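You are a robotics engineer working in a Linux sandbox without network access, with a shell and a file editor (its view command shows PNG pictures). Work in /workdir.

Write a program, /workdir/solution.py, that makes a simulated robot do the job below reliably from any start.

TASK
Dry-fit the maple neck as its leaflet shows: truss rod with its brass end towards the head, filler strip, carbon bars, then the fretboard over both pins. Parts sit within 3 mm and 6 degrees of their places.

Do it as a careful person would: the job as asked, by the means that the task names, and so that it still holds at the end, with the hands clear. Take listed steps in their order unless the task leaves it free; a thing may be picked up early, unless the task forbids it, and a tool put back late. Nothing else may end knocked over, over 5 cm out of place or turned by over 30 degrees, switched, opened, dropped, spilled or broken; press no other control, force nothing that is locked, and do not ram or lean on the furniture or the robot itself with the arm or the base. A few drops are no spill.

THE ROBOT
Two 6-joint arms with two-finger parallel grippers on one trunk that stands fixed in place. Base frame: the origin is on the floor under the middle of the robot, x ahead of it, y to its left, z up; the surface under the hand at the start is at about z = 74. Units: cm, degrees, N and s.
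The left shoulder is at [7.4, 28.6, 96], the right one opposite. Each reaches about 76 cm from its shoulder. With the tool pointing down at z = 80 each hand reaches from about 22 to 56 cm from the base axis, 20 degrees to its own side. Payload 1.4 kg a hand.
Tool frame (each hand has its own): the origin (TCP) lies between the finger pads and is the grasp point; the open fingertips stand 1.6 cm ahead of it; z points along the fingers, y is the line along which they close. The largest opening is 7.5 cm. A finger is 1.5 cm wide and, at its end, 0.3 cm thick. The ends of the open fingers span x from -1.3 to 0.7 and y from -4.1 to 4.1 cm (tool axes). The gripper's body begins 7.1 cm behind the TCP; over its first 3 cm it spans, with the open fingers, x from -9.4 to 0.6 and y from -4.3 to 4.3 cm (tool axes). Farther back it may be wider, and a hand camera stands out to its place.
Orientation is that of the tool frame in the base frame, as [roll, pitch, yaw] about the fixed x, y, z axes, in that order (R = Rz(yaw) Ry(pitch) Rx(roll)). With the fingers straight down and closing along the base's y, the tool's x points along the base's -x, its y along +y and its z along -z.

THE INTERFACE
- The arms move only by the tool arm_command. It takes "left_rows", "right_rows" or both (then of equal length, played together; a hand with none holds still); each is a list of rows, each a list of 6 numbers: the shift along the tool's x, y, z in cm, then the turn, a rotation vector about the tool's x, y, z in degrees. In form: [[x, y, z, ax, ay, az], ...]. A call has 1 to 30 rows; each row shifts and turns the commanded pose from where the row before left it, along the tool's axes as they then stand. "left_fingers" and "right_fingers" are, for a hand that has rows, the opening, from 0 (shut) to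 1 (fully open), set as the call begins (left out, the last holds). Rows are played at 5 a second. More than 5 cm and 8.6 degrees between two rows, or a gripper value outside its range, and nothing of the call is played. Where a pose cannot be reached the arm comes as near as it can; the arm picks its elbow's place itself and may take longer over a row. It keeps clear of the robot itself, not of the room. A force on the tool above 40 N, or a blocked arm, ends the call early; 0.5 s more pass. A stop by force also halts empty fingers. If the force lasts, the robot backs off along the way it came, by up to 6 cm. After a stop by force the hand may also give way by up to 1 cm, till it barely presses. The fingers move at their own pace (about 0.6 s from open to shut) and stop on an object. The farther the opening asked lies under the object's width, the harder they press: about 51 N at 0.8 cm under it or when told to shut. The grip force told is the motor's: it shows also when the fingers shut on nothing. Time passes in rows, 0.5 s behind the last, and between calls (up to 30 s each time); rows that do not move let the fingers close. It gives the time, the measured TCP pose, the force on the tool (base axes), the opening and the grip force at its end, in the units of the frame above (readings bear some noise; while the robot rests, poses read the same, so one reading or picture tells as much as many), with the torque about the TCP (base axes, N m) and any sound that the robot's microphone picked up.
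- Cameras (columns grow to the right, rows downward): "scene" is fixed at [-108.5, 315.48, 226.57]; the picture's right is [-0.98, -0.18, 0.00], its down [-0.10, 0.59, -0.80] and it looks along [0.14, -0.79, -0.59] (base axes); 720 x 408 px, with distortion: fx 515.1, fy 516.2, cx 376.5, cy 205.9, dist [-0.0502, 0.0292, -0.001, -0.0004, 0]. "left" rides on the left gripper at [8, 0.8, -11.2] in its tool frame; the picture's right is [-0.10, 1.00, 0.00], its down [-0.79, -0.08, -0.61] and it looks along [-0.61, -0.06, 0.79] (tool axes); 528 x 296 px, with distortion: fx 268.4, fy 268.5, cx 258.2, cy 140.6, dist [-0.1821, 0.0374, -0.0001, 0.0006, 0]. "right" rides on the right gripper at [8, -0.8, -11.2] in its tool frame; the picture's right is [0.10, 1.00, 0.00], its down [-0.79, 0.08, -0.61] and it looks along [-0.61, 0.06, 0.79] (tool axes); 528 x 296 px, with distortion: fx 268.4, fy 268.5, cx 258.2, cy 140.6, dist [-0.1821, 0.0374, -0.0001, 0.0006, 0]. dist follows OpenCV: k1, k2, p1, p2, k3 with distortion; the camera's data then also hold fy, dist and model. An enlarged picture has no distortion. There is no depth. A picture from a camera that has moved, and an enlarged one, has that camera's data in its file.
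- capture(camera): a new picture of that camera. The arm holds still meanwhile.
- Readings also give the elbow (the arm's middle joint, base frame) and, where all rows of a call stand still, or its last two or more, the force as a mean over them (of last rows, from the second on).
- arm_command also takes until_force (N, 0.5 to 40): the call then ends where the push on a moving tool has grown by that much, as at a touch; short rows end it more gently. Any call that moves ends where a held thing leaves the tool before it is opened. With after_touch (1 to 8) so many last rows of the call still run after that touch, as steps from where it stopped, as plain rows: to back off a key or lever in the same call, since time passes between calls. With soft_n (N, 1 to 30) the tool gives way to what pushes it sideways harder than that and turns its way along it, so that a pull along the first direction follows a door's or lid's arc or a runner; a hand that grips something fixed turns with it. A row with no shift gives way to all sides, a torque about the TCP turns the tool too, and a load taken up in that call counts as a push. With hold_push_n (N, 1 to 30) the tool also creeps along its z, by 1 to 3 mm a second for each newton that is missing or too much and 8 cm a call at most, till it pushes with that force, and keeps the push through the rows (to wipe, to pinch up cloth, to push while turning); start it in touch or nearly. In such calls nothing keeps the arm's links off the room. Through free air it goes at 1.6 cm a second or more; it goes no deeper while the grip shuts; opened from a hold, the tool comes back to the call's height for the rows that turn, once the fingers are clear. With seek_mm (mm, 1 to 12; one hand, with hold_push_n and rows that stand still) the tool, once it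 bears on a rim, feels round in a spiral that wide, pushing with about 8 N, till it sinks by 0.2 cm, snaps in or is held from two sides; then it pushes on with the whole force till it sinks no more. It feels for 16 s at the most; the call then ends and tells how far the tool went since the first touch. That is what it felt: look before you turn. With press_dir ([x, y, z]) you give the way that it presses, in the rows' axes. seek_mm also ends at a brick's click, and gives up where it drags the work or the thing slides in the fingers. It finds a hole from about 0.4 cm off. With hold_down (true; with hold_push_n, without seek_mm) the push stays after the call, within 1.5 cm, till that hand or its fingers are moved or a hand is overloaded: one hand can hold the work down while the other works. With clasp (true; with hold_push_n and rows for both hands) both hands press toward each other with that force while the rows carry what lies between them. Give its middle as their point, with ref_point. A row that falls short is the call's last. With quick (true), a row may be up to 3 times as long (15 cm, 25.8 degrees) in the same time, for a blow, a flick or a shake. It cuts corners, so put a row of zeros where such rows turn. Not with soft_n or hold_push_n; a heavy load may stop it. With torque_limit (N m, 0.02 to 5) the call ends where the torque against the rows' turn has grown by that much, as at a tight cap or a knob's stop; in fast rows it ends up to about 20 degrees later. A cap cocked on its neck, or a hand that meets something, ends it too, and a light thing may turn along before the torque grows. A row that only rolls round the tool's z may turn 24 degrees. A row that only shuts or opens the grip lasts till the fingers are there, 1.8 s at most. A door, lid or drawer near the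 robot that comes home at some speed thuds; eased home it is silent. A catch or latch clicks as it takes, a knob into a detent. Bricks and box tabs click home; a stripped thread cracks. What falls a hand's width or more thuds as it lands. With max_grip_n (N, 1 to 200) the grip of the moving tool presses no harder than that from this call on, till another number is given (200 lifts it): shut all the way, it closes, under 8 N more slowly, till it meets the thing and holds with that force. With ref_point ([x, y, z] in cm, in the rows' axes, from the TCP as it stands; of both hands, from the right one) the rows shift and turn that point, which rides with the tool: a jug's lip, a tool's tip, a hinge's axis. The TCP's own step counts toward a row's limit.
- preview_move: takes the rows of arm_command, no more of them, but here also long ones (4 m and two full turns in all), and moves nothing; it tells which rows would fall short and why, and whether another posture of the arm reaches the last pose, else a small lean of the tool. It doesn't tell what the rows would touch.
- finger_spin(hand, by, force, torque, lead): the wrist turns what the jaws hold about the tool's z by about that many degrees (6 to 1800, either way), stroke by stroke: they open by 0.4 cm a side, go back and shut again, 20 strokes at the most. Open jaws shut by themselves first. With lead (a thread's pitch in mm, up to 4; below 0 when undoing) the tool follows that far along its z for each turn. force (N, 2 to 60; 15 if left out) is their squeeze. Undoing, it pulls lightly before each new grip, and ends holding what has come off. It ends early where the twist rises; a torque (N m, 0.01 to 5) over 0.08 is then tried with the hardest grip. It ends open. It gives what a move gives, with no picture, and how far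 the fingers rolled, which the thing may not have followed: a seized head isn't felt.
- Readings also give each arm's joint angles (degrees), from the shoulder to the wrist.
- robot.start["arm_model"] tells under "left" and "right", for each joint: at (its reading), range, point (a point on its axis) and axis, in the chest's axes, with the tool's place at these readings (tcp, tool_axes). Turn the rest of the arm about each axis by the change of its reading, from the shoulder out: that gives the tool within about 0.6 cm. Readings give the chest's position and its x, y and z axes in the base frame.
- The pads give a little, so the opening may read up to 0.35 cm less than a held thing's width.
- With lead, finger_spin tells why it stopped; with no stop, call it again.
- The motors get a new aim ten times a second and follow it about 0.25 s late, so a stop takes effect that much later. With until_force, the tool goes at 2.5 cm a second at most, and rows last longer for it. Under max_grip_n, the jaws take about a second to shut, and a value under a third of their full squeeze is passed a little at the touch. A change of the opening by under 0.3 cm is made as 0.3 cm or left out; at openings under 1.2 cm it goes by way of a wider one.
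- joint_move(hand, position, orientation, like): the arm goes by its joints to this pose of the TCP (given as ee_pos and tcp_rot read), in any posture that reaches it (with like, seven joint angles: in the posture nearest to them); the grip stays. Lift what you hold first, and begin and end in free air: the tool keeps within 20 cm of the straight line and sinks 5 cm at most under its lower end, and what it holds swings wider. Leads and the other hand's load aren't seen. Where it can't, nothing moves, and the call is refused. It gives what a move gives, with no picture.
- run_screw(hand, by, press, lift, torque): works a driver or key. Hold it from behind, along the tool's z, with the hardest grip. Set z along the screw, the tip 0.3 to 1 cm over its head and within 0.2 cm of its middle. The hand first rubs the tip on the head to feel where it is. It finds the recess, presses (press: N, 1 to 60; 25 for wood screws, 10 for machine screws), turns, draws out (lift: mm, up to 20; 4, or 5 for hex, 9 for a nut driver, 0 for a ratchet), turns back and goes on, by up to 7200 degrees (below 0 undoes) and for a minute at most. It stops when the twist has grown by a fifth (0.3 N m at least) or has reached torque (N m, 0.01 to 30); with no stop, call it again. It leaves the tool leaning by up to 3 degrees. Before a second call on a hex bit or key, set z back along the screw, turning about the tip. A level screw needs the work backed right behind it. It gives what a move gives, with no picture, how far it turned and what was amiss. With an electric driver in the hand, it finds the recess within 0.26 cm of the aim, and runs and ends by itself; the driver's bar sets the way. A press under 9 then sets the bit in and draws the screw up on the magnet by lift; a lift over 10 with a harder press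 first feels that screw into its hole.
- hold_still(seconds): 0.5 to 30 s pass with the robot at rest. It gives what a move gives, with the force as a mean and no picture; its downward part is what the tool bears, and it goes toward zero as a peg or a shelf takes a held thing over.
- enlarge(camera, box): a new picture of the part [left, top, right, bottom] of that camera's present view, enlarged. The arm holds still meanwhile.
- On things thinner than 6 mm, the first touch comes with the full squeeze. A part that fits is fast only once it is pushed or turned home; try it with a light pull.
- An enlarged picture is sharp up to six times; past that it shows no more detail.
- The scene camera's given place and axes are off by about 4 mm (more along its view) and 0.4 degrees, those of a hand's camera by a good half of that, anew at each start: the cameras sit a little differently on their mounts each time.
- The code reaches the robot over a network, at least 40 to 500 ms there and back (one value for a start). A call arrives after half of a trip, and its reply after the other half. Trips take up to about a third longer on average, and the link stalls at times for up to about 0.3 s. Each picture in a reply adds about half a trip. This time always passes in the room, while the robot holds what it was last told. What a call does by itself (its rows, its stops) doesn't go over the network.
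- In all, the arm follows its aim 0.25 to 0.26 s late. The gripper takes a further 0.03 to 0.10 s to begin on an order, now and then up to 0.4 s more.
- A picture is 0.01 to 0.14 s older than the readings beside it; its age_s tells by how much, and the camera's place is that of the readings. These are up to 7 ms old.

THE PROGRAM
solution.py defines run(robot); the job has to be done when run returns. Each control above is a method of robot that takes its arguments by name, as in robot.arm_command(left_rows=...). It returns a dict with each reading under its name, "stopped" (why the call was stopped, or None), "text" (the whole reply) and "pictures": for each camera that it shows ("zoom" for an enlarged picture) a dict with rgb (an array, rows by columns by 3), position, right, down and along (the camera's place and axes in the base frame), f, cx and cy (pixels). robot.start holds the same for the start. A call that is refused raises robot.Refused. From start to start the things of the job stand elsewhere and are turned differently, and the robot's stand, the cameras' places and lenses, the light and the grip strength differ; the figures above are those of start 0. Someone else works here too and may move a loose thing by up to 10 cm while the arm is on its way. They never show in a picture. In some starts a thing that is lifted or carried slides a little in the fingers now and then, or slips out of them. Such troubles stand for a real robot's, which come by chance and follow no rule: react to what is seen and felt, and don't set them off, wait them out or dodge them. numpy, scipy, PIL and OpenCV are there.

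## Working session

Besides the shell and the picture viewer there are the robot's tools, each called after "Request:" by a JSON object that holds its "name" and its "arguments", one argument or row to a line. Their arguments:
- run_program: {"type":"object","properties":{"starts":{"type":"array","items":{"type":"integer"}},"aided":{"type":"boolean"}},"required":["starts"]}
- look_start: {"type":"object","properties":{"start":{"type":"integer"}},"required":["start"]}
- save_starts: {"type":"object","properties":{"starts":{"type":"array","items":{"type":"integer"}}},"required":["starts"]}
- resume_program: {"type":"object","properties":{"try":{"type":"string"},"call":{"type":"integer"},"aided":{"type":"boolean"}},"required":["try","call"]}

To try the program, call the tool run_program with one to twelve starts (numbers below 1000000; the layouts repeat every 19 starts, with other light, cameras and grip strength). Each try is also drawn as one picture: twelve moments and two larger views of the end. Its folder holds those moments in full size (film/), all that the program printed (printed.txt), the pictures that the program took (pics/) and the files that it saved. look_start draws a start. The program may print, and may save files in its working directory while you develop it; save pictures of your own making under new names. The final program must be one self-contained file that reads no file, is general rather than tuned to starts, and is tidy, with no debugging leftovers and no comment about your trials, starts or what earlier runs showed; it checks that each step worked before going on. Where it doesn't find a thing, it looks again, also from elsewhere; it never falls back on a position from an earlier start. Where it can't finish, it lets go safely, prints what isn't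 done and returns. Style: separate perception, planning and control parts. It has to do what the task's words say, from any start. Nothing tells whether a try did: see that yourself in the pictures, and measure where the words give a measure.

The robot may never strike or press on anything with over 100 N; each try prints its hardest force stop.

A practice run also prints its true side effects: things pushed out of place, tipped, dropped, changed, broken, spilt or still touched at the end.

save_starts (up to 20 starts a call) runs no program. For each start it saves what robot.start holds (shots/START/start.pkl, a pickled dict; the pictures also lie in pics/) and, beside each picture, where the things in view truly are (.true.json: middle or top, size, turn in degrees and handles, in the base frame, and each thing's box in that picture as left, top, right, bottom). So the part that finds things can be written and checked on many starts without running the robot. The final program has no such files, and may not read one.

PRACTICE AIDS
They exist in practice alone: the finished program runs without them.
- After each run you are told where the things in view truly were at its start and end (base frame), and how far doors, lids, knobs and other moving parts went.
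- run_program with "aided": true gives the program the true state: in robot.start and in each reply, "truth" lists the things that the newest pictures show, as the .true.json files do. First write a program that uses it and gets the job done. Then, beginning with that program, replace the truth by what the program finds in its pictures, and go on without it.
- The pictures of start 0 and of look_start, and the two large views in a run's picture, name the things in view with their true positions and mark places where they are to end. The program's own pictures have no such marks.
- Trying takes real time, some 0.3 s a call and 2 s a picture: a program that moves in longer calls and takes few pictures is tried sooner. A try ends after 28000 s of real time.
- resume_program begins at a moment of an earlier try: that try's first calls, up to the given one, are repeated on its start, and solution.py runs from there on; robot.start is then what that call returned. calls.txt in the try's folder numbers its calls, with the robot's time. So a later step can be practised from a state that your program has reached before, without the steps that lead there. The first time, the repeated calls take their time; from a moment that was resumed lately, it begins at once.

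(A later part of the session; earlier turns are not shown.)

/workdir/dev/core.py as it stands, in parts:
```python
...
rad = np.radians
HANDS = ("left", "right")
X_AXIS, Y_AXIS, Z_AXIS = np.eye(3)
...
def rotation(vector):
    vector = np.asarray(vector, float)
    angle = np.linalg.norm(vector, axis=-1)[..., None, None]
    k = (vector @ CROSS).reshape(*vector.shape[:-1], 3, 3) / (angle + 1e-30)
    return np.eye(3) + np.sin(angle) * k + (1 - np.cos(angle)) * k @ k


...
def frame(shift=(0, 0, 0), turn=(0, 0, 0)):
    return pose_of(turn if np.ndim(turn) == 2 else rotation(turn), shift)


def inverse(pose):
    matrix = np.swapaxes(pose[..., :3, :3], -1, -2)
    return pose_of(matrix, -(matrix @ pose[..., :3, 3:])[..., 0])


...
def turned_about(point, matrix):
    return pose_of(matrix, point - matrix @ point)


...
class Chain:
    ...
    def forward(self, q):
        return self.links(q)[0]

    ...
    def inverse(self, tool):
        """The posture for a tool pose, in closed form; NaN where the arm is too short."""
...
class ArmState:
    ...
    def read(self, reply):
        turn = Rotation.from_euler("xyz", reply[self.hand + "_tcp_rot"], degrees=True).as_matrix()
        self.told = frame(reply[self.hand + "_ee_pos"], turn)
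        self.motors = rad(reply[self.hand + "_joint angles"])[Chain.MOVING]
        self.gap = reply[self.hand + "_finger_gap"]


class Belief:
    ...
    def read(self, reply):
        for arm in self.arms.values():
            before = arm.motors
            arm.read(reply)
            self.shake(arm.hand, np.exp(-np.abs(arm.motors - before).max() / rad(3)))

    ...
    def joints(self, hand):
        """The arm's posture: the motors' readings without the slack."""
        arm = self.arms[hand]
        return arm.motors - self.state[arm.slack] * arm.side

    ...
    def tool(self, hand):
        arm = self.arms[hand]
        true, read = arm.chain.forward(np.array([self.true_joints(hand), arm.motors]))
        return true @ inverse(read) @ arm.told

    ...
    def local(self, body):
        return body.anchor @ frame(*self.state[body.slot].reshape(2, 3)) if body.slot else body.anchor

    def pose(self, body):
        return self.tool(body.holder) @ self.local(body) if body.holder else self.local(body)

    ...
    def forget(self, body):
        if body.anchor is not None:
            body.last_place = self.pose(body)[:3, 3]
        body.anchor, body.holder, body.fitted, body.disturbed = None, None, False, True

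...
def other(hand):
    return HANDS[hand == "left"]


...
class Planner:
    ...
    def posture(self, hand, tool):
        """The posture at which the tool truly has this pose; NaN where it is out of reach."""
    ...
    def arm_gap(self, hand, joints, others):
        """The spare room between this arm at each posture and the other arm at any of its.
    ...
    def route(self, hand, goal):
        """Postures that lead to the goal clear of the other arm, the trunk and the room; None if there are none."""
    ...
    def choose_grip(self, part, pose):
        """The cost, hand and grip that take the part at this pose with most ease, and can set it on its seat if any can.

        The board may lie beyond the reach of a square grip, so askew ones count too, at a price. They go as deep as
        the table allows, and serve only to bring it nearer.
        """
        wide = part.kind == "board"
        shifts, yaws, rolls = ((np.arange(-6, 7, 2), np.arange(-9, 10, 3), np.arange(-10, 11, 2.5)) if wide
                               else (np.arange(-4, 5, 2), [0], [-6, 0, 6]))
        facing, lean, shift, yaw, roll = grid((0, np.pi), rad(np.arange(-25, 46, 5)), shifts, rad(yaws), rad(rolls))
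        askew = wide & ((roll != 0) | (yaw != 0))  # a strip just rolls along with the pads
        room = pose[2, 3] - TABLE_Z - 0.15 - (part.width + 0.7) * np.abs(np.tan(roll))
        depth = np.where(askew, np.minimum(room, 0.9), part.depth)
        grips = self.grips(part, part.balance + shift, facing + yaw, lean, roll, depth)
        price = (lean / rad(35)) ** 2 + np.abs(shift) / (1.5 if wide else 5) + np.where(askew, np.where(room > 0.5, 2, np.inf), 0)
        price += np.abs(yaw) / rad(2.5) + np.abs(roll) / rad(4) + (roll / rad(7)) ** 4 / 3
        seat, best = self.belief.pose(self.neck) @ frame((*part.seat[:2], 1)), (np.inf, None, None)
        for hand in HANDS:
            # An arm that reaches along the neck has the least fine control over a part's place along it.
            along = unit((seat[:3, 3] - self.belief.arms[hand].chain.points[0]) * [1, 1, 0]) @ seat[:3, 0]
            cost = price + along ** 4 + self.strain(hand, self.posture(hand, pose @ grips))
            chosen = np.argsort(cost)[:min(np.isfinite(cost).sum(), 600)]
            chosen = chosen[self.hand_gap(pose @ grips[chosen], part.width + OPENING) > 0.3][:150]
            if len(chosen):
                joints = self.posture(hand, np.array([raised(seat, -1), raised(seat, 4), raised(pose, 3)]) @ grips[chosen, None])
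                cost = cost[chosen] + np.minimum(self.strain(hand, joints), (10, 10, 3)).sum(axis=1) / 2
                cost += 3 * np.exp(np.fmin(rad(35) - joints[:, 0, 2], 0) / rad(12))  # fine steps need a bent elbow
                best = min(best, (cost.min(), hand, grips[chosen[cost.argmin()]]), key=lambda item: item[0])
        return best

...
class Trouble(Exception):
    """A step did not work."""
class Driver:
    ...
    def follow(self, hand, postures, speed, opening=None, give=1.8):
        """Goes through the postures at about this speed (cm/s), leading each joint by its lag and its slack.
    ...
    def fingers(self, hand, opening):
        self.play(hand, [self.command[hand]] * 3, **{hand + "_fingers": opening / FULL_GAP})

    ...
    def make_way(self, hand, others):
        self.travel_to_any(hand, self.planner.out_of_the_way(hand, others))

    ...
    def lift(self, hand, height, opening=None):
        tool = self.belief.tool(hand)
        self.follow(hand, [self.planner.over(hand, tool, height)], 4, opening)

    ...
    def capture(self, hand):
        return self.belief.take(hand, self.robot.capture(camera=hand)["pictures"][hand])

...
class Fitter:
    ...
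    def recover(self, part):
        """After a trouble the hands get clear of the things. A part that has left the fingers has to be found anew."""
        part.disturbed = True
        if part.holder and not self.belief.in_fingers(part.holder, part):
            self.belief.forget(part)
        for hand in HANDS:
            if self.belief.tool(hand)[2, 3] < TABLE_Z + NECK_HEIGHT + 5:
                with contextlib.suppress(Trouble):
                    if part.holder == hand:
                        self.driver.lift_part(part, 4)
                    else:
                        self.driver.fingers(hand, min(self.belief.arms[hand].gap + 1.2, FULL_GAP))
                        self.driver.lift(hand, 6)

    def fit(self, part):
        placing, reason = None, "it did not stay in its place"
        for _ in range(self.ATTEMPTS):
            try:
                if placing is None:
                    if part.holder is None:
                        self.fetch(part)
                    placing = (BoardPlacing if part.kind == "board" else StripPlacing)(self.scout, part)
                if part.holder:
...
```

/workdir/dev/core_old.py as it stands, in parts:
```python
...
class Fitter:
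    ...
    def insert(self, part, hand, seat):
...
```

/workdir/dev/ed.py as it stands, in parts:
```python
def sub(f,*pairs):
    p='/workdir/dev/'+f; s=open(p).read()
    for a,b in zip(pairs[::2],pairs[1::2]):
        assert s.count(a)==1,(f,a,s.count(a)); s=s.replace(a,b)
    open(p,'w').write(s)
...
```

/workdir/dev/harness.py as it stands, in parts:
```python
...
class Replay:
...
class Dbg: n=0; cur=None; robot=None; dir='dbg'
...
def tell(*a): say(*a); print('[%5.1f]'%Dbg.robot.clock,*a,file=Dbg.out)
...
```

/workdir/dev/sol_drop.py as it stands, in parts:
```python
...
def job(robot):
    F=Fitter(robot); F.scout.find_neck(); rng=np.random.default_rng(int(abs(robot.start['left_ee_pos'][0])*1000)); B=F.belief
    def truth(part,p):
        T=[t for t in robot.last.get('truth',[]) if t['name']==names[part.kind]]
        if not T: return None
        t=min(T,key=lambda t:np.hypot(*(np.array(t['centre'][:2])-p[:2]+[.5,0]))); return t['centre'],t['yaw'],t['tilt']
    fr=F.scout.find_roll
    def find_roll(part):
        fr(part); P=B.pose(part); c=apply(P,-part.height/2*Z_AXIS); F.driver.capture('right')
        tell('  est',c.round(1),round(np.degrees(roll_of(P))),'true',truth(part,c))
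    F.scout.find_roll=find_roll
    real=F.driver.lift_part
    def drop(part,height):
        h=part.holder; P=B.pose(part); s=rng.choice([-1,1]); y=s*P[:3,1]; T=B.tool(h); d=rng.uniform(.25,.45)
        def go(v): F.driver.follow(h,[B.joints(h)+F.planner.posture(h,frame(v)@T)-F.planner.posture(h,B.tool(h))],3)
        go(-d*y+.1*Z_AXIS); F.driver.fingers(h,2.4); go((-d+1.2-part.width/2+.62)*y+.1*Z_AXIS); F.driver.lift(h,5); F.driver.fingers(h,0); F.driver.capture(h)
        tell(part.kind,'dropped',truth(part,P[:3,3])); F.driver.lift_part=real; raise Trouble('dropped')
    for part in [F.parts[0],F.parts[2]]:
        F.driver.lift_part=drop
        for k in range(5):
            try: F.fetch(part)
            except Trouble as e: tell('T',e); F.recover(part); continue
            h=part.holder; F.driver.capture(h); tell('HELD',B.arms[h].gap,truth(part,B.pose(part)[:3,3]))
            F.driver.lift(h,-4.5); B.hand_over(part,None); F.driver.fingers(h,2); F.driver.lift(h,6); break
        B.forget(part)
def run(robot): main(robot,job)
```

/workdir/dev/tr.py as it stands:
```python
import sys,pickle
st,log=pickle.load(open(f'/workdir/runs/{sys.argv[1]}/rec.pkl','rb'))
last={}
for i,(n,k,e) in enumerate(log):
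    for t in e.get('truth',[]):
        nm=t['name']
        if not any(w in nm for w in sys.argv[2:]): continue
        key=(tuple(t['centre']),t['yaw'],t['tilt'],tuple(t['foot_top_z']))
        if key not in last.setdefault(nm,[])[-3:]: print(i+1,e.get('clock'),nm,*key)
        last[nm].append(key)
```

Request:
{"name": "run_program", "arguments": {
  "starts": [31,33,37,42],
  "aided": true
}}

```text
start 31: the program ran to its end; ended at 192 s after 146 calls; force stops 0; side effects: none; picture: runs/026_start31/film.png
truly, at the start (base frame, cm): truss rod middle [30.3, -17.3, 75.7], turned -91.0 degrees; mahogany filler strip middle [24.3, -17.1, 75.5], turned -91.0 degrees; carbon bar middle [27.3, -17.3, 75.7], turned -91.0 degrees; carbon bar middle [33.3, -18.2, 75.7], turned -91.0 degrees; slotted fretboard middle [55.8, -10.9, 75.5], turned -89.0 degrees; strip rest middle [28.8, -16.9, 74.7], turned -91.0 degrees; tuner bushing middle [26.5, 25.5, 75.6], turned -5.0 degrees; tuner bushing middle [26.5, 28.7, 75.6], turned -22.0 degrees; fretboard rest middle [55.8, -10.9, 74.6], turned -89.0 degrees; tuner bushing middle [26.5, 31.9, 75.6], turned -39.0 degrees; bushing block middle [26.5, 33.5, 74.8], turned -90.0 degrees; slotted bone nut middle [31.8, 33.5, 74.5], turned -86.0 degrees; tuner bushing middle [26.5, 35.1, 75.6], turned -56.0 degrees
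truly, at the end (base frame, cm): truss rod middle [30.4, -17.8, 75.7], turned -91.0 degrees; mahogany filler strip middle [24.3, -17.1, 75.5], turned -92.0 degrees; carbon bar middle [27.4, -17.6, 75.7], turned -92.0 degrees; carbon bar middle [33.3, -18.2, 75.7], turned -92.0 degrees; slotted fretboard middle [55.8, -10.9, 75.5], turned -89.0 degrees; strip rest middle [28.9, -16.9, 74.7], turned -92.0 degrees; bushing block middle [26.5, 33.5, 74.8], turned -90.0 degrees; fretboard rest middle [55.8, -10.9, 74.6], turned -89.0 degrees; neck leaflet middle [71.9, -12.3, 87.3], turned -89.0 degrees
[ 46.4] rod dropped ([30.3, -17.4, 75.7], -92.0, 0)
[ 46.4] T dropped
[ 56.8]   est [ 29.9 -17.   75.6] 4 true ([30.3, -17.4, 75.7], -92.0, 0)
[ 75.7]   est [ 29.8 -17.1  75.7] 3 true ([30.3, -17.4, 75.7], -92.0, 0)
[ 90.1] HELD 0.51 ([30.2, -17.4, 81.4], -92.0, 0)
[137.7] bar dropped ([27.3, -17.4, 75.7], -91.0, 0)
[137.7] T dropped
[149.5]   est [ 26.9 -16.8  75.7] 3 true ([27.3, -17.4, 75.7], -91.0, 0)
[169.4]   est [ 26.8 -16.9  75.7] -4 true ([27.3, -17.4, 75.7], -91.0, 0)
[184.4] HELD 0.36 ([27.4, -17.3, 81.5], -92.0, 1)
real 272 sim 191.9 at 05:12:12

start 33: the program ran to its end; ended at 178 s after 147 calls; force stops 0; side effects: none; picture: runs/026_start33/film.png
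truly, at the start (base frame, cm): truss rod middle [30.5, -7.9, 75.7], turned -97.0 degrees; mahogany filler strip middle [24.6, -7.1, 75.5], turned -97.0 degrees; carbon bar middle [27.6, -7.6, 75.7], turned -97.0 degrees; carbon bar middle [33.4, -9.2, 75.7], turned -97.0 degrees; slotted fretboard middle [56.1, -4.4, 75.5], turned -90.0 degrees; strip rest middle [29.1, -7.4, 74.7], turned -97.0 degrees; fretboard rest middle [56.1, -4.4, 74.6], turned -90.0 degrees; slotted bone nut middle [31.8, 38.5, 74.5], turned -86.0 degrees; bushing block middle [26.5, 38.5, 74.8], turned -90.0 degrees
truly, at the end (base frame, cm): truss rod middle [30.5, -8.0, 75.6], turned -97.0 degrees; mahogany filler strip middle [24.6, -7.2, 75.5], turned -97.0 degrees; carbon bar middle [27.6, -7.6, 75.7], turned -97.0 degrees; carbon bar middle [33.4, -8.8, 75.6], turned -97.0 degrees; slotted fretboard middle [56.1, -4.4, 75.5], turned -90.0 degrees; strip rest middle [29.1, -7.4, 74.7], turned -97.0 degrees; fretboard rest middle [56.1, -4.4, 74.6], turned -90.0 degrees; bushing block middle [26.5, 38.5, 74.8], turned -90.0 degrees; neck leaflet middle [72.3, -11.2, 87.3], turned -92.0 degrees
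[ 44.2] rod dropped ([30.5, -7.9, 75.7], -97.0, 0)
[ 44.2] T dropped
[ 54.2]   est [30.1 -8.3 75.6] 3 true ([30.5, -7.9, 75.7], -97.0, 0)
[ 71.8]   est [30.1 -8.4 75.7] 4 true ([30.5, -7.9, 75.7], -97.0, 0)
[ 86.8] HELD 0.51 ([30.6, -8.0, 81.2], -97.0, 1)
[133.2] bar dropped ([33.4, -9.2, 75.7], -97.0, 0)
[133.2] T dropped
[140.7]   est [32.9 -9.6 75.7] 2 true ([33.4, -9.2, 75.7], -97.0, 0)
[155.2]   est [32.9 -9.7 75.7] 3 true ([33.4, -9.2, 75.7], -97.0, 0)
[170.2] HELD 0.39 ([33.4, -9.0, 81.6], -97.0, 2)
real 264 sim 178.2 at 05:12:04

start 37: the program ran to its end; ended at 239 s after 218 calls; force stops 0; side effects: none; picture: runs/026_start37/film.png
truly, at the start (base frame, cm): truss rod middle [39.9, -10.4, 75.7], turned -86.0 degrees; mahogany filler strip middle [33.9, -10.8, 75.5], turned -86.0 degrees; carbon bar middle [36.9, -10.7, 75.7], turned -86.0 degrees; carbon bar middle [42.9, -11.0, 75.7], turned -86.0 degrees; slotted fretboard middle [65.9, -14.7, 75.5], turned -87.0 degrees; strip rest middle [38.3, -10.1, 74.7], turned -86.0 degrees; tuner bushing middle [36.5, 25.5, 75.6], turned -5.0 degrees; tuner bushing middle [36.5, 28.7, 75.6], turned -22.0 degrees; tuner bushing middle [36.5, 31.9, 75.6], turned -39.0 degrees; bushing block middle [36.5, 33.5, 74.8], turned -90.0 degrees; tuner bushing middle [36.5, 35.1, 75.6], turned -56.0 degrees; slotted bone nut middle [41.8, 33.5, 74.5], turned -86.0 degrees; fretboard rest middle [65.9, -14.7, 74.6], turned -87.0 degrees; tuner bushing middle [36.5, 38.3, 75.6], turned -73.0 degrees
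truly, at the end (base frame, cm): truss rod middle [39.4, -10.8, 75.7], turned -86.0 degrees; mahogany filler strip middle [33.3, -10.8, 75.5], turned -86.0 degrees; carbon bar middle [36.4, -10.8, 75.7], turned -86.0 degrees; carbon bar middle [42.3, -11.1, 75.7], turned -86.0 degrees; slotted fretboard middle [65.9, -14.7, 75.5], turned -87.0 degrees; strip rest middle [37.7, -10.2, 74.7], turned -86.0 degrees; tuner bushing middle [36.5, 25.5, 75.6], turned -5.0 degrees; tuner bushing middle [36.5, 28.7, 75.6], turned -22.0 degrees; bushing block middle [36.5, 33.5, 74.8], turned -90.0 degrees; slotted bone nut middle [41.8, 33.5, 74.5], turned -86.0 degrees; fretboard rest middle [65.9, -14.7, 74.6], turned -87.0 degrees
[ 52.0] rod dropped ([39.6, -10.4, 75.7], -86.0, 0)
[ 52.0] T dropped
[ 58.3]   est [41.  -9.3 75.7] 4 true ([39.6, -10.4, 75.7], -86.0, 0)
[ 68.6]   est [41.  -9.2 75.7] 3 true ([39.6, -10.4, 75.7], -86.0, 0)
[ 85.8] T the right arm did not finish a move: stopped in row 8 (right hand): the held thing left the tool; the commanded pose is now the measured one
[ 93.7]   est [41.1 -9.2 75.7] 2 true ([39.7, -10.5, 75.8], -87.0, 1)
[110.3]   est [41.1 -9.3 75.8] 3 true ([39.7, -10.5, 75.8], -87.0, 1)
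[126.7] HELD 0.51 ([39.2, -10.7, 81.1], -86.0, 1)
[166.0] bar dropped ([36.3, -10.7, 75.7], -86.0, 0)
[166.0] T dropped
[171.6]   est [38.2 -9.3 74.8] 1 true ([36.3, -10.7, 75.7], -86.0, 0)
[171.6]   est [43.6 -9.4 75.7] 4 true ([42.3, -11.1, 75.7], -86.0, 0)
[171.6]   est [52.7 -8.6 78. ] -1 true ([42.3, -11.1, 75.7], -86.0, 0)
[193.9]   est [37.6 -9.7 75.8] 2 true ([36.3, -10.7, 75.7], -86.0, 0)
[214.5]   est [37.7 -9.7 75.7] 2 true ([36.3, -10.7, 75.7], -86.0, 0)
[230.8] HELD 0.35 ([36.3, -10.7, 81.5], -86.0, 0)
real 365 sim 239.4 at 05:13:45

start 42: the program ran to its end; ended at 183 s after 152 calls; force stops 0; side effects: none; picture: runs/026_start42/film.png
truly, at the start (base frame, cm): truss rod middle [39.5, -3.1, 75.7], turned -40.0 degrees; mahogany filler strip middle [35.6, -7.7, 75.5], turned -40.0 degrees; carbon bar middle [37.6, -5.5, 75.7], turned -40.0 degrees; carbon bar middle [42.0, -1.4, 75.7], turned -40.0 degrees; slotted fretboard middle [46.4, 25.8, 75.5], turned -48.0 degrees; fretboard rest middle [46.4, 25.8, 74.6], turned -48.0 degrees; strip rest middle [38.2, -4.1, 74.7], turned -40.0 degrees; neck leaflet middle [61.3, 33.3, 87.3], turned -44.0 degrees
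truly, at the end (base frame, cm): truss rod middle [39.1, -2.7, 75.7], turned -40.0 degrees; mahogany filler strip middle [35.6, -7.7, 75.5], turned -40.0 degrees; carbon bar middle [37.0, -5.7, 75.7], turned -42.0 degrees; carbon bar middle [42.1, -1.4, 75.7], turned -40.0 degrees; slotted fretboard middle [46.4, 25.8, 75.5], turned -48.0 degrees; strip rest middle [38.2, -4.0, 74.7], turned -40.0 degrees; fretboard rest middle [46.4, 25.8, 74.6], turned -48.0 degrees
[ 45.6] rod dropped ([39.4, -3.2, 75.7], -40.0, 0)
[ 45.6] T dropped
[ 58.2]   est [38.5 -3.3 75.6] 1 true ([39.4, -3.2, 75.7], -40.0, 0)
[ 77.4]   est [38.5 -3.2 75.7] 5 true ([39.4, -3.2, 75.7], -40.0, 0)
[ 91.1] HELD 0.5 ([39.0, -3.0, 80.6], -40.0, 1)
[135.3] bar dropped ([37.4, -5.6, 75.7], -40.0, 29)
[135.3] T dropped
[146.8]   est [36.5 -5.7 75.8] 29 true ([37.4, -5.6, 75.7], -40.0, 29)
[162.8]   est [36.7 -5.9 75.7] 31 true ([37.4, -5.6, 75.7], -40.0, 29)
[175.9] HELD 0.38 ([37.2, -5.5, 80.9], -41.0, 29)
real 268 sim 183.1 at 05:12:08
```

```bash
cd /workdir; awk '/bar dropped/{f=1} f' runs/026_start37/log.txt | grep -v "^   go" | cut -c1-130 | sed -n 1,62p | grep -v "z[0-9.]*$"
```

```text
[166.0] bar dropped ([36.3, -10.7, 75.7], -86.0, 0)
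[166.0] T dropped
   pic 94 l z1.0 neck 206/0.98
   pic 95 l z1.0 neck 216/0.99
   pic 96 r z1.0 neck 271/1.00 bar 28/1.00 bar 86/0.74 bar 34/1.00 bar 90/0.84 bar 84/1.00 bar 88/0.99 bar 86/1.00
[171.6] candidates [(8.3, array([37.7, -9.4, 76.2])), (-26.7, array([48.6, -1.5, 76.2])), (0.1, array([43.2, -9.3, 76.2])), (-57.3
   pic 101 r z3.1 |bar [ 0.04 -1.64 -0.76] [ 3.9  -0.02  0.26] |bar [-0.01 -0.06  0.02] [ 0.44 -0.09 -0.07] |bar [0.02 0.85 0.27] 
[171.6]   roll 0 -> 2 [37.69 -9.41 76.16] 32.9
[171.6]   roll 32 -> 30 [37.85 -9.41 76.86] 26.9
[171.6]   roll -32 -> -31 [38.16 -9.39 76.01] 18.9
[171.6]   roll 58 -> 59 [37.36 -9.44 75.86] 33.1
[171.6]   roll -58 -> -72 [38.49 -9.34 75.22] 22.8
[171.6]   roll 90 -> 100 [37.4  -9.44 75.03] 22.3
[171.6]   roll 0 -> 1 [38.2  -9.34 75.28] 33.4
[171.6]   roll 32 -> 34 [37.74 -9.4  75.28] 27.1
[171.6]   roll -32 -> -37 [38.55 -9.33 74.92] 15.4
[171.6]   roll 58 -> 58 [37.69 -9.42 75.37] 29.7
[171.6]   roll -58 -> -68 [38.48 -9.36 73.74] -1.1
[171.6]   roll 90 -> 100 [37.41 -9.45 75.  ] 22.2
[171.6]   est [38.2 -9.3 74.8] 1 true ([36.3, -10.7, 75.7], -86.0, 0)
   pic 103 l z4.0 bar 44/1.00
   pic 104 l z4.3 bar 94/1.00
[171.6] ends [set(), set()]
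   pic 110 r z3.8 |bar [-0.01 -2.49 -2.07] [ 6.97 -0.02  0.01] |bar [0.12 1.29 0.62] [-2.77  0.02  0.01]
[171.6]   roll 0 -> 4 [43.58 -9.36 76.15] 25.1
[171.6]   roll 32 -> 36 [43.05 -9.31 76.15] 21.5
[171.6]   roll -32 -> -45 [43.62 -9.36 76.23] 23.4
[171.6]   roll 58 -> 63 [42.95 -9.33 76.28] 18.4
[171.6]   roll -58 -> -53 [43.66 -9.38 76.34] 20.7
[171.6]   roll 90 -> 102 [42.87 -9.44 75.74] 15.7
[171.6]   roll 0 -> 8 [44.45 -9.05 74.97] 20.7
[171.6]   roll 32 -> 36 [43.74 -9.2  75.19] 15.7
[171.6]   roll -32 -> -44 [44.16 -9.2  74.49] 6.9
[171.6]   roll 58 -> 63 [43.42 -9.27 75.64] 15.9
[171.6]   roll -58 -> -69 [44.18 -9.18 73.49] 14.8
[171.6]   roll 90 -> 102 [42.86 -9.35 75.73] 15.8
[171.6]   est [43.6 -9.4 75.7] 4 true ([42.3, -11.1, 75.7], -86.0, 0)
   pic 112 l z3.8 bar 129/0.92 |bar [-0.01  0.23  0.12] [-0.5  -0.02 -0.  ]
[171.6] ends [set(), set()]
   pic 119 r z3.5 bar 10/0.78 bar 11/0.79 |bar [ 0.33 -0.24 -0.91] [ 2.21  0.1  -0.38] |bar [0.01 0.81 1.57] [-6.73 -0.07  0.16] |
[171.6]   roll 0 -> -1 [52.7  -8.58 78.47] 38.3
[171.6]   roll 32 -> 28 [52.67 -8.58 78.91] 33.0
[171.6]   roll -32 -> -28 [52.95 -8.52 78.38] 27.6
[171.6]   roll 58 -> 52 [52.09 -8.13 78.82] 2.1
[171.6]   roll -58 -> -43 [52.77 -8.76 78.39] 11.5
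```

```bash
cd /workdir; awk '/bar dropped/{f=1} f' runs/026_start37/log.txt | grep "^   go" | cut -c1-130 | sed -n 1,5p; grep -B6 "bar dropped" runs/026_start37/log.txt | grep "^   go" | cut -c1-130; cat > /tmp/d1.py <<'EOF'
import sys; sys.path.insert(0,'/workdir/dev')
from harness import *
import sol_drop, harness
r=Replay('/workdir/runs/026_start37/rec.pkl'); Dbg.robot=r; Dbg.out=open('/dev/null','w')
core.say=lambda *a:None; core.tell=sol_drop.tell=lambda *a:None; core.caller=caller
t=Driver.travel_to_any
def tt(s,h,P):
    if r.clock>165:
        print(r.clock,h,len(P),'here',np.degrees(s.belief.joints(h)).round(),'other',np.degrees(s.belief.joints(other(h))).round(), 'gap',s.planner.arm_gap(h,s.belief.joints(h),s.belief.joints(other(h))))
        for q in P[:25:6]: print('    ',np.degrees(q).round(),s.belief.arms[h].chain.forward(q)[:3,3].round(),s.planner.route(h,q) is not None)
    if r.clock>172: raise SystemExit
    return t(s,h,P)
Driver.travel_to_any=tt
sol_drop.job(r)
EOF
python3 /tmp/d1.py
```

```text
   go l 169s #142 [28.7 -0.9 94.8] dq [  8.1   9.3 -37.1  36.7  -2.7   9.3] eq [ 0.1  1.2 -0.4  0.1  0.1  0.3] e [ 0.03 -0.11 -0.6
   go l 172s #144 [ 25.7  -6.5 100.9] dq [  9.8   0.9 -15.4   8.2   5.3   2.3] eq [ 0.   1.7 -1.1  0.7 -0.1  0.3] e [ 0.06 -0.24 -
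   go l 188s #175 [27.6 -2.7 95.7] dq [-4.6 -3.2 14.5 -6.2  2.7 16.7] eq [-0.2  1.5 -1.2  1.2 -0.3  0.2] e [ 0.09 -0.01 -0.45] F [
   go r 194s #177 [ 41.1 -29.2  96.9] dq [ -11.1   -5.8  -36.2   38.3   23.9 -102.2] eq [ 0.2  0.3 -0.2 -0.2  0.1  0. ] e [ 0.14  
   go l 206s #190 [28.4 27.2 96.8] dq [-51.9 -22.6  24.2   9.4 -17.2 -50.7] eq [ 0.8  0.5 -0.4  0.2  1.1  1.2] e [ 0.11 -0.13 -0.0
   go r 159s #136 [ 36.4 -12.   77.3] dq [ 0.1 -0.6  0.9 -0.3  0.   0.1] eq [ 0.  -0.1  0.  -0.5  0.2  0.1] e [0.19 0.01 0.  ] F [
   go r 162s #138 [ 37.8 -12.   77.2] dq [-0.3  2.1 -4.2  2.7 -0.2 -0.3] eq [ 0.   0.1  0.1  0.   0.3 -0. ] e [-0.08 -0.08 -0.13] 
   go r 164s #139 [ 38.  -12.   82.2] dq [ 0.  -7.8 -2.1  9.6 -0.   0. ] eq [-0.  -0.1 -0.1 -0.3  0.3 -0. ] e [ 0.22 -0.04  0.07] 
166.0 left 868 here [ 47.   9. 126.  22. 105.  25.] other [ 12.  29. 115.  36.  65. 101.] gap 5.108657775781596
     [ 55.  18.  88.  58. 102.  34.] [29. -1. 95.] True
     [57. 16. 84. 69. 99. 37.] [25.  0. 98.] True
     [ 55.  16.  90.  67. 111.  73.] [29.  2. 96.] True
     [ 55.  11.  88.  68. 104.  46.] [27.  2. 99.] True
     [ 63.  24.  71.  72. 104.  45.] [25. -5. 99.] True
168.6 right 577 here [ 12.  29. 115.  36.  65. 101.] other [ 55.  20.  88.  58. 102.  35.] gap 2.441413421983362
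     [12.  6. 99. 69. 92. 16.] [ 33. -23.  97.] False
     [13. 12. 96. 76. 90. 31.] [ 32. -22.  96.] False
     [  9.   8. 100.  73.  93.  39.] [ 32. -24.  97.] False
     [ 12. -11. 119.  59.  98.  26.] [ 30. -26.  96.] False
     [ 16.  -7. 117.  60.  94.  19.] [ 29. -23.  95.] False
168.6 left 395 here [ 55.  20.  88.  58. 102.  35.] other [ 12.  29. 115.  36.  65. 101.] gap 2.441413421983361
     [ 65.  21.  73.  66. 107.  37.] [ 26.  -6. 102.] True
     [ 68.  18.  75.  59. 108.  27.] [ 25.  -9. 103.] True
     [ 71.  19.  74.  56. 104.  18.] [ 23. -11. 103.] True
     [ 72.   9.  71.  72. 109.  30.] [ 21.  -4. 109.] True
     [ 70.   4. 105.  44. 116.  39.] [23. -3. 98.] True
171.6 left 855 here [ 65.  22.  72.  67. 107.  37.] other [ 12.  29. 115.  36.  65. 101.] gap 2.2332136479003326
     [ 60.  19.  86.  61. 110.  54.] [27. -3. 96.] True
     [ 47.  20.  77.  69. 103.  39.] [33.  2. 99.] True
     [ 58.  16.  90.  64. 111.  64.] [27. -0. 96.] True
     [ 44.  18.  80.  71. 103.  48.] [33.  5. 99.] True
     [ 55.  10.  98.  53. 105.  34.] [28.  1. 96.] True
188.3 right 554 here [ 12.  29. 115.  36.  65. 101.] other [ 60.  21.  85.  62. 110.  54.] gap 3.180831741614262
     [ 9. 22. 81. 76. 89. -2.] [ 39. -25.  97.] False
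     [ 5. 23. 80. 76. 90.  6.] [ 39. -26.  97.] False
     [  1.   8. 102.  60.  85. -13.] [ 37. -29.  95.] False
     [ 13.   6. 104.  59.  93.  16.] [ 35. -23.  95.] False
     [  5.  27.  77.  81.  89. -10.] [ 39. -28.  96.] True
```

```bash
cd /workdir/dev; cat > /tmp/e3.py <<'EOF'
from ed import *
sub('c9_job.py',
'''                        self.driver.lift(hand, 6)

    def fit(''','''                        self.driver.lift(hand, 6)
        if part.anchor is None:
            self.stand_back()

    def stand_back(self):
        for hand in sorted(HANDS, key=lambda hand: -self.belief.tool(hand)[2, 3]):
            with contextlib.suppress(Trouble):
                self.driver.make_way(hand, self.belief.joints(other(hand)))

    def fit(''',
'''        for hand in HANDS:
            with contextlib.suppress(Trouble):
                self.driver.make_way(hand, self.belief.joints(other(hand)))


def run''','''        self.stand_back()


def run''')
s=open('sol_drop.py').read()
i=s.index("    def drop("); j=s.index("    for part in [F.parts[0]")
s=s[:i]+'''    def drop(part,height):
        h=part.holder; P=B.pose(part); s=rng.choice([-1,1]); d=rng.uniform(.2,.4)
        for s in (s,-s):
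            G=[frame(s*d*P[:3,1]+.2*Z_AXIS)@P@turned_about(np.array([0,-s*part.width/2,-.95]),rotation(s*rad(a)*X_AXIS))@inverse(B.local(part)) for a in (0,20,42)]
            q=F.planner.posture(h,np.array(G))
            if not np.isnan(q).any(): break
        F.driver.follow(h,list(q),3); F.driver.fingers(h,1.8); F.driver.follow(h,[F.planner.posture(h,G[-1]@frame(-2*Z_AXIS))],3); F.driver.lift(h,4); F.driver.fingers(h,0); F.driver.capture(h)
        tell(part.kind,'dropped',s,truth(part,P[:3,3])); F.driver.lift_part=real; raise Trouble('dropped')
'''+s[j:]
s=s.replace("        B.forget(part)\n","        B.forget(part); F.stand_back()\n")
open('sol_drop.py','w').write(s)
EOF
PYTHONPATH=.:$PYTHONPATH python3 /tmp/e3.py && python3 build.py && python3 -c "import core"; cp sol_drop.py ../solution.py; mkdir -p /tmp/c027; cp core.py /tmp/c027/
```

```text
(no output)
```

Request:
{"name": "run_program", "arguments": {
  "starts": [31,33,35,42],
  "aided": true
}}

```text
start 31: the program ran to its end; ended at 295 s after 208 calls; force stops 0; side effects: none; picture: runs/027_start31/film.png
truly, at the start (base frame, cm): truss rod middle [30.3, -17.3, 75.7], turned -91.0 degrees; mahogany filler strip middle [24.3, -17.1, 75.5], turned -91.0 degrees; carbon bar middle [27.3, -17.3, 75.7], turned -91.0 degrees; carbon bar middle [33.3, -18.2, 75.7], turned -91.0 degrees; slotted fretboard middle [55.8, -10.9, 75.5], turned -89.0 degrees; strip rest middle [28.8, -16.9, 74.7], turned -91.0 degrees; tuner bushing middle [26.5, 25.5, 75.6], turned -5.0 degrees; tuner bushing middle [26.5, 28.7, 75.6], turned -22.0 degrees; fretboard rest middle [55.8, -10.9, 74.6], turned -89.0 degrees; tuner bushing middle [26.5, 31.9, 75.6], turned -39.0 degrees; bushing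 block middle [26.5, 33.5, 74.8], turned -90.0 degrees; slotted bone nut middle [31.8, 33.5, 74.5], turned -86.0 degrees; tuner bushing middle [26.5, 35.1, 75.6], turned -56.0 degrees
truly, at the end (base frame, cm): truss rod middle [31.2, -17.3, 75.5], turned -92.0 degrees; mahogany filler strip middle [23.9, -17.1, 75.5], turned -92.0 degrees; carbon bar middle [26.9, -17.2, 75.6], turned -92.0 degrees; carbon bar middle [32.6, -18.7, 75.7], turned -92.0 degrees; slotted fretboard middle [55.8, -10.9, 75.5], turned -89.0 degrees; bushing block middle [26.5, 33.5, 74.8], turned -90.0 degrees; strip rest middle [28.3, -16.9, 74.7], turned -92.0 degrees; gold tuner middle [28.7, 59.8, 76.0], turned -78.0 degrees; fretboard rest middle [55.8, -10.9, 74.6], turned -89.0 degrees; neck rest middle [54.0, 52.6, 75.0], turned -90.0 degrees; fretted mahogany neck middle [54.0, 53.4, 77.3], turned -90.0 degrees; gold tuner middle [28.6, 65.8, 76.0], turned -87.0 degrees
[ 54.2] rod dropped -1 ([30.7, -17.2, 75.8], -92.0, 49)
[ 54.2] T dropped
[ 68.6]   est [ 30.2 -16.9  75.7] -50 true ([30.7, -17.2, 75.8], -92.0, 49)
[ 90.5]   est [ 30.1 -17.   75.8] 119 true ([30.7, -17.2, 75.8], -92.0, 49)
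[ 90.5] T the truss rod lies otherwise than it seemed
[108.8]   est [ 30.1 -17.   75.9] -54 true ([30.7, -17.2, 75.8], -92.0, 49)
[108.8] T the truss rod lies otherwise than it seemed
[118.6]   est [ 30.2 -16.9  75.9] -49 true ([30.7, -17.2, 75.8], -92.0, 49)
[130.6] T the truss rod is not in the fingers
[137.6]   est [ 29.6 -16.9  75.6] -55 true ([30.2, -17.2, 75.6], -92.0, 58)
[154.0] HELD 0.51 ([30.2, -17.2, 81.2], -92.0, 34)
[220.5] bar dropped -1 ([26.9, -17.2, 75.6], -92.0, 57)
[220.5] T dropped
[238.5]   est [ 32.3 -18.   75.7] 3 true ([32.8, -18.2, 75.7], -91.0, 0)
[261.2]   est [ 32.2 -17.9  75.7] -2 true ([32.8, -18.2, 75.7], -91.0, 0)
[276.2] HELD 0.36 ([32.8, -18.4, 81.5], -92.0, 0)
real 417 sim 294.9 at 05:22:52

start 33: the program ran to its end; ended at 372 s after 275 calls; force stops 0; side effects: none; picture: runs/027_start33/film.png
truly, at the start (base frame, cm): truss rod middle [30.5, -7.9, 75.7], turned -97.0 degrees; mahogany filler strip middle [24.6, -7.1, 75.5], turned -97.0 degrees; carbon bar middle [27.6, -7.6, 75.7], turned -97.0 degrees; carbon bar middle [33.4, -9.2, 75.7], turned -97.0 degrees; slotted fretboard middle [56.1, -4.4, 75.5], turned -90.0 degrees; strip rest middle [29.1, -7.4, 74.7], turned -97.0 degrees; fretboard rest middle [56.1, -4.4, 74.6], turned -90.0 degrees; slotted bone nut middle [31.8, 38.5, 74.5], turned -86.0 degrees; bushing block middle [26.5, 38.5, 74.8], turned -90.0 degrees
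truly, at the end (base frame, cm): truss rod middle [31.8, -7.5, 75.5], turned -97.0 degrees; mahogany filler strip middle [24.3, -7.2, 75.5], turned -97.0 degrees; carbon bar middle [27.3, -7.1, 75.6], turned -97.0 degrees; carbon bar middle [33.1, -9.2, 75.7], turned -97.0 degrees; slotted fretboard middle [56.1, -4.4, 75.5], turned -90.0 degrees; bushing block middle [26.5, 38.5, 74.8], turned -90.0 degrees; strip rest middle [28.9, -7.4, 74.7], turned -97.0 degrees; fretboard rest middle [56.1, -4.4, 74.6], turned -90.0 degrees
[ 52.4] rod dropped -1 ([31.2, -7.7, 75.8], -99.0, 57)
[ 52.4] T dropped
[ 68.1]   est [30.8 -8.2 75.6] -56 true ([31.2, -7.7, 75.8], -99.0, 57)
[ 88.1]   est [30.7 -8.3 75.8] -60 true ([31.2, -7.7, 75.8], -99.0, 57)
[100.3] T the truss rod is not in the fingers
[107.2]   est [30.3 -8.3 76. ] 119 true ([30.7, -7.6, 75.6], -97.0, 56)
[107.2] T the truss rod lies otherwise than it seemed
[117.7]   est [30.  -8.2 75.6] -59 true ([30.7, -7.6, 75.6], -97.0, 56)
[117.7] T the truss rod lies otherwise than it seemed
[127.6]   est [30.  -8.1 75.8] -58 true ([30.7, -7.6, 75.6], -97.0, 56)
[142.0] HELD 0.51 ([30.8, -7.5, 81.1], -97.0, 37)
[199.9] T the right arm was held back
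[216.5] bar dropped 1 ([27.3, -7.4, 75.7], -97.0, 21)
[228.0]   est [25.3 -7.7 77.9] 32 true ([27.3, -7.4, 75.7], -97.0, 21)
[228.0] T the first carbon bar is no longer where it was
[244.9]   est [27.1 -7.4 74.6] 6 true ([27.3, -7.4, 75.7], -97.0, 21)
[267.6]   est [26.7 -7.9 75.9] 21 true ([27.3, -7.4, 75.7], -97.0, 21)
[267.6] T the first carbon bar lies otherwise than it seemed
[287.6]   est [26.8 -7.7 74.7] 22 true ([27.3, -7.4, 75.7], -97.0, 21)
[298.4] T the first carbon bar is no longer where it was
[316.9]   est [26.8 -7.8 75.7] 1 true ([27.4, -7.4, 75.7], -97.0, 0)
[339.3]   est [26.7 -7.9 75.8] -3 true ([27.4, -7.4, 75.7], -97.0, 0)
[354.0] HELD 0.39 ([27.3, -7.2, 81.6], -97.0, 1)
real 525 sim 371.9 at 05:24:38

start 35: the program ran to its end; ended at 201 s after 179 calls; force stops 0; side effects: none; picture: runs/027_start35/film.png
truly, at the start (base frame, cm): truss rod middle [36.8, -11.9, 75.7], turned -93.0 degrees; mahogany filler strip middle [30.8, -11.5, 75.5], turned -93.0 degrees; carbon bar middle [33.8, -11.8, 75.7], turned -93.0 degrees; carbon bar middle [39.8, -13.0, 75.7], turned -93.0 degrees; slotted fretboard middle [60.1, -13.4, 75.5], turned -92.0 degrees; strip rest middle [35.3, -11.5, 74.7], turned -93.0 degrees; tuner bushing middle [31.5, 30.5, 75.6], turned -5.0 degrees; tuner bushing middle [31.5, 33.7, 75.6], turned -22.0 degrees; tuner bushing middle [31.5, 36.9, 75.6], turned -39.0 degrees; fretboard rest middle [60.1, -13.4, 74.6], turned -92.0 degrees; bushing block middle [31.5, 38.5, 74.8], turned -90.0 degrees; tuner bushing middle [31.5, 40.1, 75.6], turned -56.0 degrees; slotted bone nut middle [36.8, 38.5, 74.5], turned -86.0 degrees
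truly, at the end (base frame, cm): truss rod middle [35.8, -12.4, 75.5], turned -92.0 degrees; mahogany filler strip middle [31.4, -11.4, 75.5], turned -92.0 degrees; carbon bar middle [34.3, -11.7, 75.7], turned -92.0 degrees; carbon bar middle [39.0, -12.9, 75.4], turned -92.0 degrees; slotted fretboard middle [60.1, -13.4, 75.5], turned -92.0 degrees; bushing block middle [31.5, 38.5, 74.8], turned -90.0 degrees; strip rest middle [35.9, -11.3, 74.7], turned -92.0 degrees; fretboard rest middle [60.1, -13.4, 74.6], turned -92.0 degrees
[ 46.4] rod dropped 1 ([36.6, -12.2, 75.7], -92.0, 46)
[ 46.4] T dropped
[ 60.0]   est [ 37.  -11.8  75.5] 43 true ([36.6, -12.2, 75.7], -92.0, 46)
[ 79.2]   est [ 37.  -11.9  75.7] 46 true ([36.6, -12.2, 75.7], -92.0, 46)
[ 92.6] HELD 0.49 ([36.3, -12.3, 81.2], -93.0, 32)
[145.2] bar dropped 1 ([39.0, -12.9, 75.4], -92.0, 90)
[145.2] T dropped
[159.1]   est [ 39.4 -12.8  75.4] 89 true ([39.0, -12.9, 75.4], -92.0, 90)
[171.8]   est [ 39.3 -12.8  75.5] 89 true ([39.0, -12.9, 75.4], -92.0, 90)
[171.8] T the first carbon bar lies on its side
[177.2]   est [ 39.3 -12.9  75.5] 89 true ([39.0, -12.9, 75.4], -92.0, 90)
[177.2] T the first carbon bar lies on its side
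[183.1]   est [ 39.3 -12.8  75.5] 89 true ([39.0, -12.9, 75.4], -92.0, 90)
[183.1] T the first carbon bar lies on its side
[188.9]   est [ 39.3 -12.8  75.5] 89 true ([39.0, -12.9, 75.4], -92.0, 90)
[188.9] T the first carbon bar lies on its side
real 323 sim 200.6 at 05:21:17

start 42: the program ran to its end; ended at 257 s after 204 calls; force stops 0; side effects: none; picture: runs/027_start42/film.png
truly, at the start (base frame, cm): truss rod middle [39.5, -3.1, 75.7], turned -40.0 degrees; mahogany filler strip middle [35.6, -7.7, 75.5], turned -40.0 degrees; carbon bar middle [37.6, -5.5, 75.7], turned -40.0 degrees; carbon bar middle [42.0, -1.4, 75.7], turned -40.0 degrees; slotted fretboard middle [46.4, 25.8, 75.5], turned -48.0 degrees; fretboard rest middle [46.4, 25.8, 74.6], turned -48.0 degrees; strip rest middle [38.2, -4.1, 74.7], turned -40.0 degrees; neck leaflet middle [61.3, 33.3, 87.3], turned -44.0 degrees
truly, at the end (base frame, cm): truss rod middle [37.7, -5.3, 75.6], turned -44.0 degrees; mahogany filler strip middle [33.6, -9.8, 75.5], turned -44.0 degrees; carbon bar middle [35.7, -7.6, 75.7], turned -44.0 degrees; carbon bar middle [39.9, -3.4, 75.7], turned -44.0 degrees; slotted fretboard middle [46.4, 25.8, 75.5], turned -48.0 degrees; fretboard rest middle [46.4, 25.8, 74.6], turned -48.0 degrees; strip rest middle [36.5, -6.3, 74.7], turned -44.0 degrees; neck leaflet middle [61.3, 33.3, 87.3], turned -44.0 degrees; bushing block middle [-4.9, 35.4, 74.8], turned -45.0 degrees
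[ 53.6] rod dropped -1 ([39.4, -3.0, 75.7], -40.0, 45)
[ 53.6] T dropped
[ 72.1]   est [38.4 -3.3 75.5] -51 true ([39.4, -3.0, 75.7], -40.0, 45)
[ 90.9]   est [38.3 -3.2 75.7] -49 true ([39.4, -3.0, 75.7], -40.0, 45)
[102.0] T the truss rod is not in the fingers
[108.8]   est [38.  -3.5 75.7] -64 true ([39.0, -3.5, 75.7], -40.0, 63)
[108.8] T the truss rod lies otherwise than it seemed
[116.5]   est [37.9 -3.7 75.7] -64 true ([39.0, -3.5, 75.7], -40.0, 63)
[127.1] T the truss rod is not in the fingers
[133.7]   est [36.8 -5.1 75.6] 4 true ([37.9, -4.9, 75.6], -42.0, 57)
[133.7] T the truss rod lies otherwise than it seemed
[188.7] bar dropped -1 ([40.6, -3.3, 75.6], -42.0, 56)
[188.7] T dropped
[207.1]   est [40.2 -3.6 74.6] -60 true ([40.6, -3.3, 75.6], -42.0, 56)
[226.7]   est [39.6 -3.5 75.7] -55 true ([40.6, -3.3, 75.6], -42.0, 56)
[242.1] HELD 0.38 ([40.1, -3.4, 81.0], -43.0, 25)
real 385 sim 257.0 at 05:22:19
```

```bash
cd /workdir; for s in 31 33 42; do echo == $s; grep -v "^   pic\|  roll" runs/027_start$s/log.txt | awk '/dropped/{f=1} f' | grep "grip\|grasp miss\|gap [0-9.]*$\|HELD\|T the" | grep -v "^   go" | cut -c1-130 | head -24; done; python3 dev/tr.py 027_start42 rod "strip rest" | sed -n 1,24p; awk '/267.6\] T/{f=1} f' runs/027_start33/log.txt | grep -m13 "roll\|est"
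```

```text
== 31
[ 68.6] truss rod right [ 30.52 -16.93  76.01] grip [ 0.08 -0.    1.25] [0. 5. 0.]
[ 90.5] T the truss rod lies otherwise than it seemed
[ 90.5] truss rod right [ 29.79 -17.    75.58] grip [-0.18  0.    1.24] [-0. -5.  0.]
[108.8] T the truss rod lies otherwise than it seemed
[108.8] truss rod right [ 30.54 -17.01  76.23] grip [ 0.08 -0.    1.25] [0. 5. 0.]
[126.6] grasp miss [ 0.1  -0.15  1.59]
[128.9] grasp miss [ 0.18 -0.02  0.09]
[130.6] gap 0.0
[130.6] T the truss rod is not in the fingers
[134.6] truss rod right [ 30.53 -16.97  76.27] grip [ 0.08 -0.    1.25] [0. 5. 0.]
[144.9] grasp miss [ 0.15 -0.19  1.49]
[147.2] grasp miss [ 0.01 -0.03  0.19]
[149.5] grasp miss [ 0.17 -0.06  0.03]
[151.1] gap 0.51
[154.0] HELD 0.51 ([30.2, -17.2, 81.2], -92.0, 34)
[178.7] first carbon bar right [ 26.42 -17.    76.15] grip [-0.05  0.    1.22] [0. 0. 0.]
[199.5] grasp miss [ 0.06 -0.08  1.52]
[201.9] grasp miss [ 0.12 -0.01  0.02]
[203.6] gap 0.36
[238.5] first carbon bar right [ 32.3  -17.98  76.13] grip [ 0.08 -0.    1.27] [0. 5. 0.]
[269.3] grasp miss [ 0.11 -0.13  1.54]
[271.6] grasp miss [0.07 0.05 0.1 ]
[273.3] gap 0.36
[276.2] HELD 0.36 ([32.8, -18.4, 81.5], -92.0, 0)
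== 33
[ 68.1] truss rod right [31.12 -8.23 75.9 ] grip [ 0.08 -0.    1.25] [0. 5. 0.]
[ 96.1] grasp miss [-0.14  0.13  1.47]
[ 98.4] grasp miss [-0.19  0.03  0.08]
[100.3] gap 0.0
[100.3] T the truss rod is not in the fingers
[104.4] truss rod right [31.03 -8.37 76.1 ] grip [ 0.08 -0.    1.25] [0. 5. 0.]
[107.2] T the truss rod lies otherwise than it seemed
[107.2] truss rod right [29.56 -8.   75.86] grip [-0.05  0.    1.2 ] [0. 0. 0.]
[117.7] T the truss rod lies otherwise than it seemed
[117.7] truss rod right [30.3  -8.2  76.13] grip [ 0.08 -0.    1.25] [0. 5. 0.]
[135.1] grasp miss [-0.11  0.24  1.45]
[137.4] grasp miss [-0.18  0.13  0.01]
[139.1] gap 0.51
[142.0] HELD 0.51 ([30.8, -7.5, 81.1], -97.0, 37)
[162.8] first carbon bar right [26.73 -7.99 76.15] grip [ 0.08 -0.    1.27] [0. 5. 0.]
[182.6] grasp miss [-0.1   0.36  1.46]
[184.9] grasp miss [-0.23  0.12  1.4 ]
[187.2] grasp miss [0.   0.12 0.04]
[188.9] gap 0.39
[199.9] T the right arm was held back
[216.5] first carbon bar right [25.25 -7.98 82.37] grip [0.49 0.16 1.29] [-5.94 19.98 -1.05]
[228.0] T the first carbon bar is no longer where it was
[244.9] first carbon bar right [27.08 -7.37 75.04] grip [ 0.08 -0.    1.27] [0. 5. 0.]
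[267.6] T the first carbon bar lies otherwise than it seemed
== 42
[ 72.1] truss rod left [38.64 -3.04 75.84] grip [-0.08 -0.    1.25] [ 0. -5.  0.]
[ 98.3] grasp miss [-0.18 -0.01  1.32]
[100.4] grasp miss [ 0.02 -0.07  0.07]
[102.0] gap 0.0
[102.0] T the truss rod is not in the fingers
[106.2] truss rod left [38.53 -2.9  76.01] grip [-0.08 -0.    1.25] [ 0. -5.  0.]
[108.8] T the truss rod lies otherwise than it seemed
[108.8] truss rod left [38.23 -3.22 75.9 ] grip [-0.08 -0.    1.25] [ 0. -5.  0.]
[123.4] grasp miss [ 0.07 -0.05  1.59]
[125.5] grasp miss [-0.01  0.09  0.07]
[127.1] gap 0.0
[127.1] T the truss rod is not in the fingers
[131.0] truss rod left [38.16 -3.37 75.9 ] grip [-0.08 -0.    1.25] [ 0. -5.  0.]
[133.7] T the truss rod lies otherwise than it seemed
[152.7] first carbon bar left [39.63 -3.6  76.16] grip [-0.21 -0.    1.3 ] [  0. -10.   0.]
[168.6] grasp miss [-0.17 -0.08  1.42]
[170.5] grasp miss [0.13 0.05 0.13]
[172.1] gap 0.38
[207.1] first carbon bar left [40.43 -3.27 74.92] grip [-0.21 -0.    1.3 ] [  0. -10.   0.]
[232.8] grasp miss [-0.18  0.06  1.43]
[235.1] grasp miss [-0.12  0.06 -0.18]
[237.6] grasp miss [ 0.09 -0.08  0.16]
[239.3] gap 0.38
[242.1] HELD 0.38 ([40.1, -3.4, 81.0], -43.0, 25)
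1 2.0 truss rod (39.5, -3.1, 75.7) -40.0 0 (75.2, 76.1)
1 2.0 strip rest (38.2, -4.1, 74.7) -40.0 0 (74.0, 75.5)
31 43.7 truss rod (39.5, -3.1, 75.7) -40.0 27 (75.1, 76.3)
32 47.1 truss rod (39.4, -3.0, 75.7) -40.0 42 (75.0, 76.4)
33 48.5 truss rod (39.4, -3.0, 75.7) -40.0 45 (75.0, 76.3)
75 102.0 truss rod (39.0, -3.5, 75.7) -40.0 63 (75.1, 76.3)
75 102.0 strip rest (37.8, -4.5, 74.7) -40.0 0 (74.0, 75.5)
108 127.1 truss rod (38.3, -4.3, 75.6) -39.0 59 (75.0, 76.2)
108 127.1 strip rest (37.1, -5.3, 74.7) -39.0 0 (74.0, 75.5)
109 128.4 truss rod (37.9, -4.9, 75.6) -42.0 57 (75.0, 76.3)
109 128.4 strip rest (36.6, -5.9, 74.7) -42.0 0 (74.0, 75.5)
144 172.1 truss rod (37.9, -4.9, 75.6) -42.0 56 (75.0, 76.3)
144 172.1 strip rest (36.7, -5.9, 74.7) -42.0 0 (74.0, 75.5)
146 178.8 truss rod (37.9, -4.9, 75.6) -42.0 56 (75.0, 76.2)
147 182.0 truss rod (37.9, -4.9, 75.6) -42.0 57 (75.0, 76.3)
192 239.3 truss rod (37.7, -5.3, 75.6) -44.0 57 (75.0, 76.3)
192 239.3 strip rest (36.5, -6.3, 74.7) -44.0 0 (74.0, 75.5)
[287.6]   roll 0 -> -14 [26.55 -7.6  76.27] 41.5
[287.6]   roll 32 -> 35 [26.6  -7.61 76.37] 41.0
[287.6]   roll -32 -> -49 [27.24 -7.69 75.84] 30.3
[287.6]   roll 58 -> 48 [26.45 -7.63 76.24] 35.6
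[287.6]   roll -58 -> -57 [27.22 -7.68 75.69] 39.3
[287.6]   roll 90 -> 99 [26.33 -7.62 76.34] 2.0
[287.6]   roll 0 -> 3 [26.65 -7.75 75.  ] 33.1
[287.6]   roll 32 -> 22 [26.64 -7.71 75.1 ] 53.4
[287.6]   roll -32 -> -30 [27.03 -7.74 75.05] 18.6
[287.6]   roll 58 -> 65 [26.25 -7.59 74.38] 9.0
[287.6]   roll -58 -> -63 [27.29 -7.73 74.49] 36.8
[287.6]   roll 90 -> 94 [26.35 -7.8  73.34] 28.4
[287.6]   est [26.8 -7.7 74.7] 22 true ([27.3, -7.4, 75.7], -97.0, 21)
```

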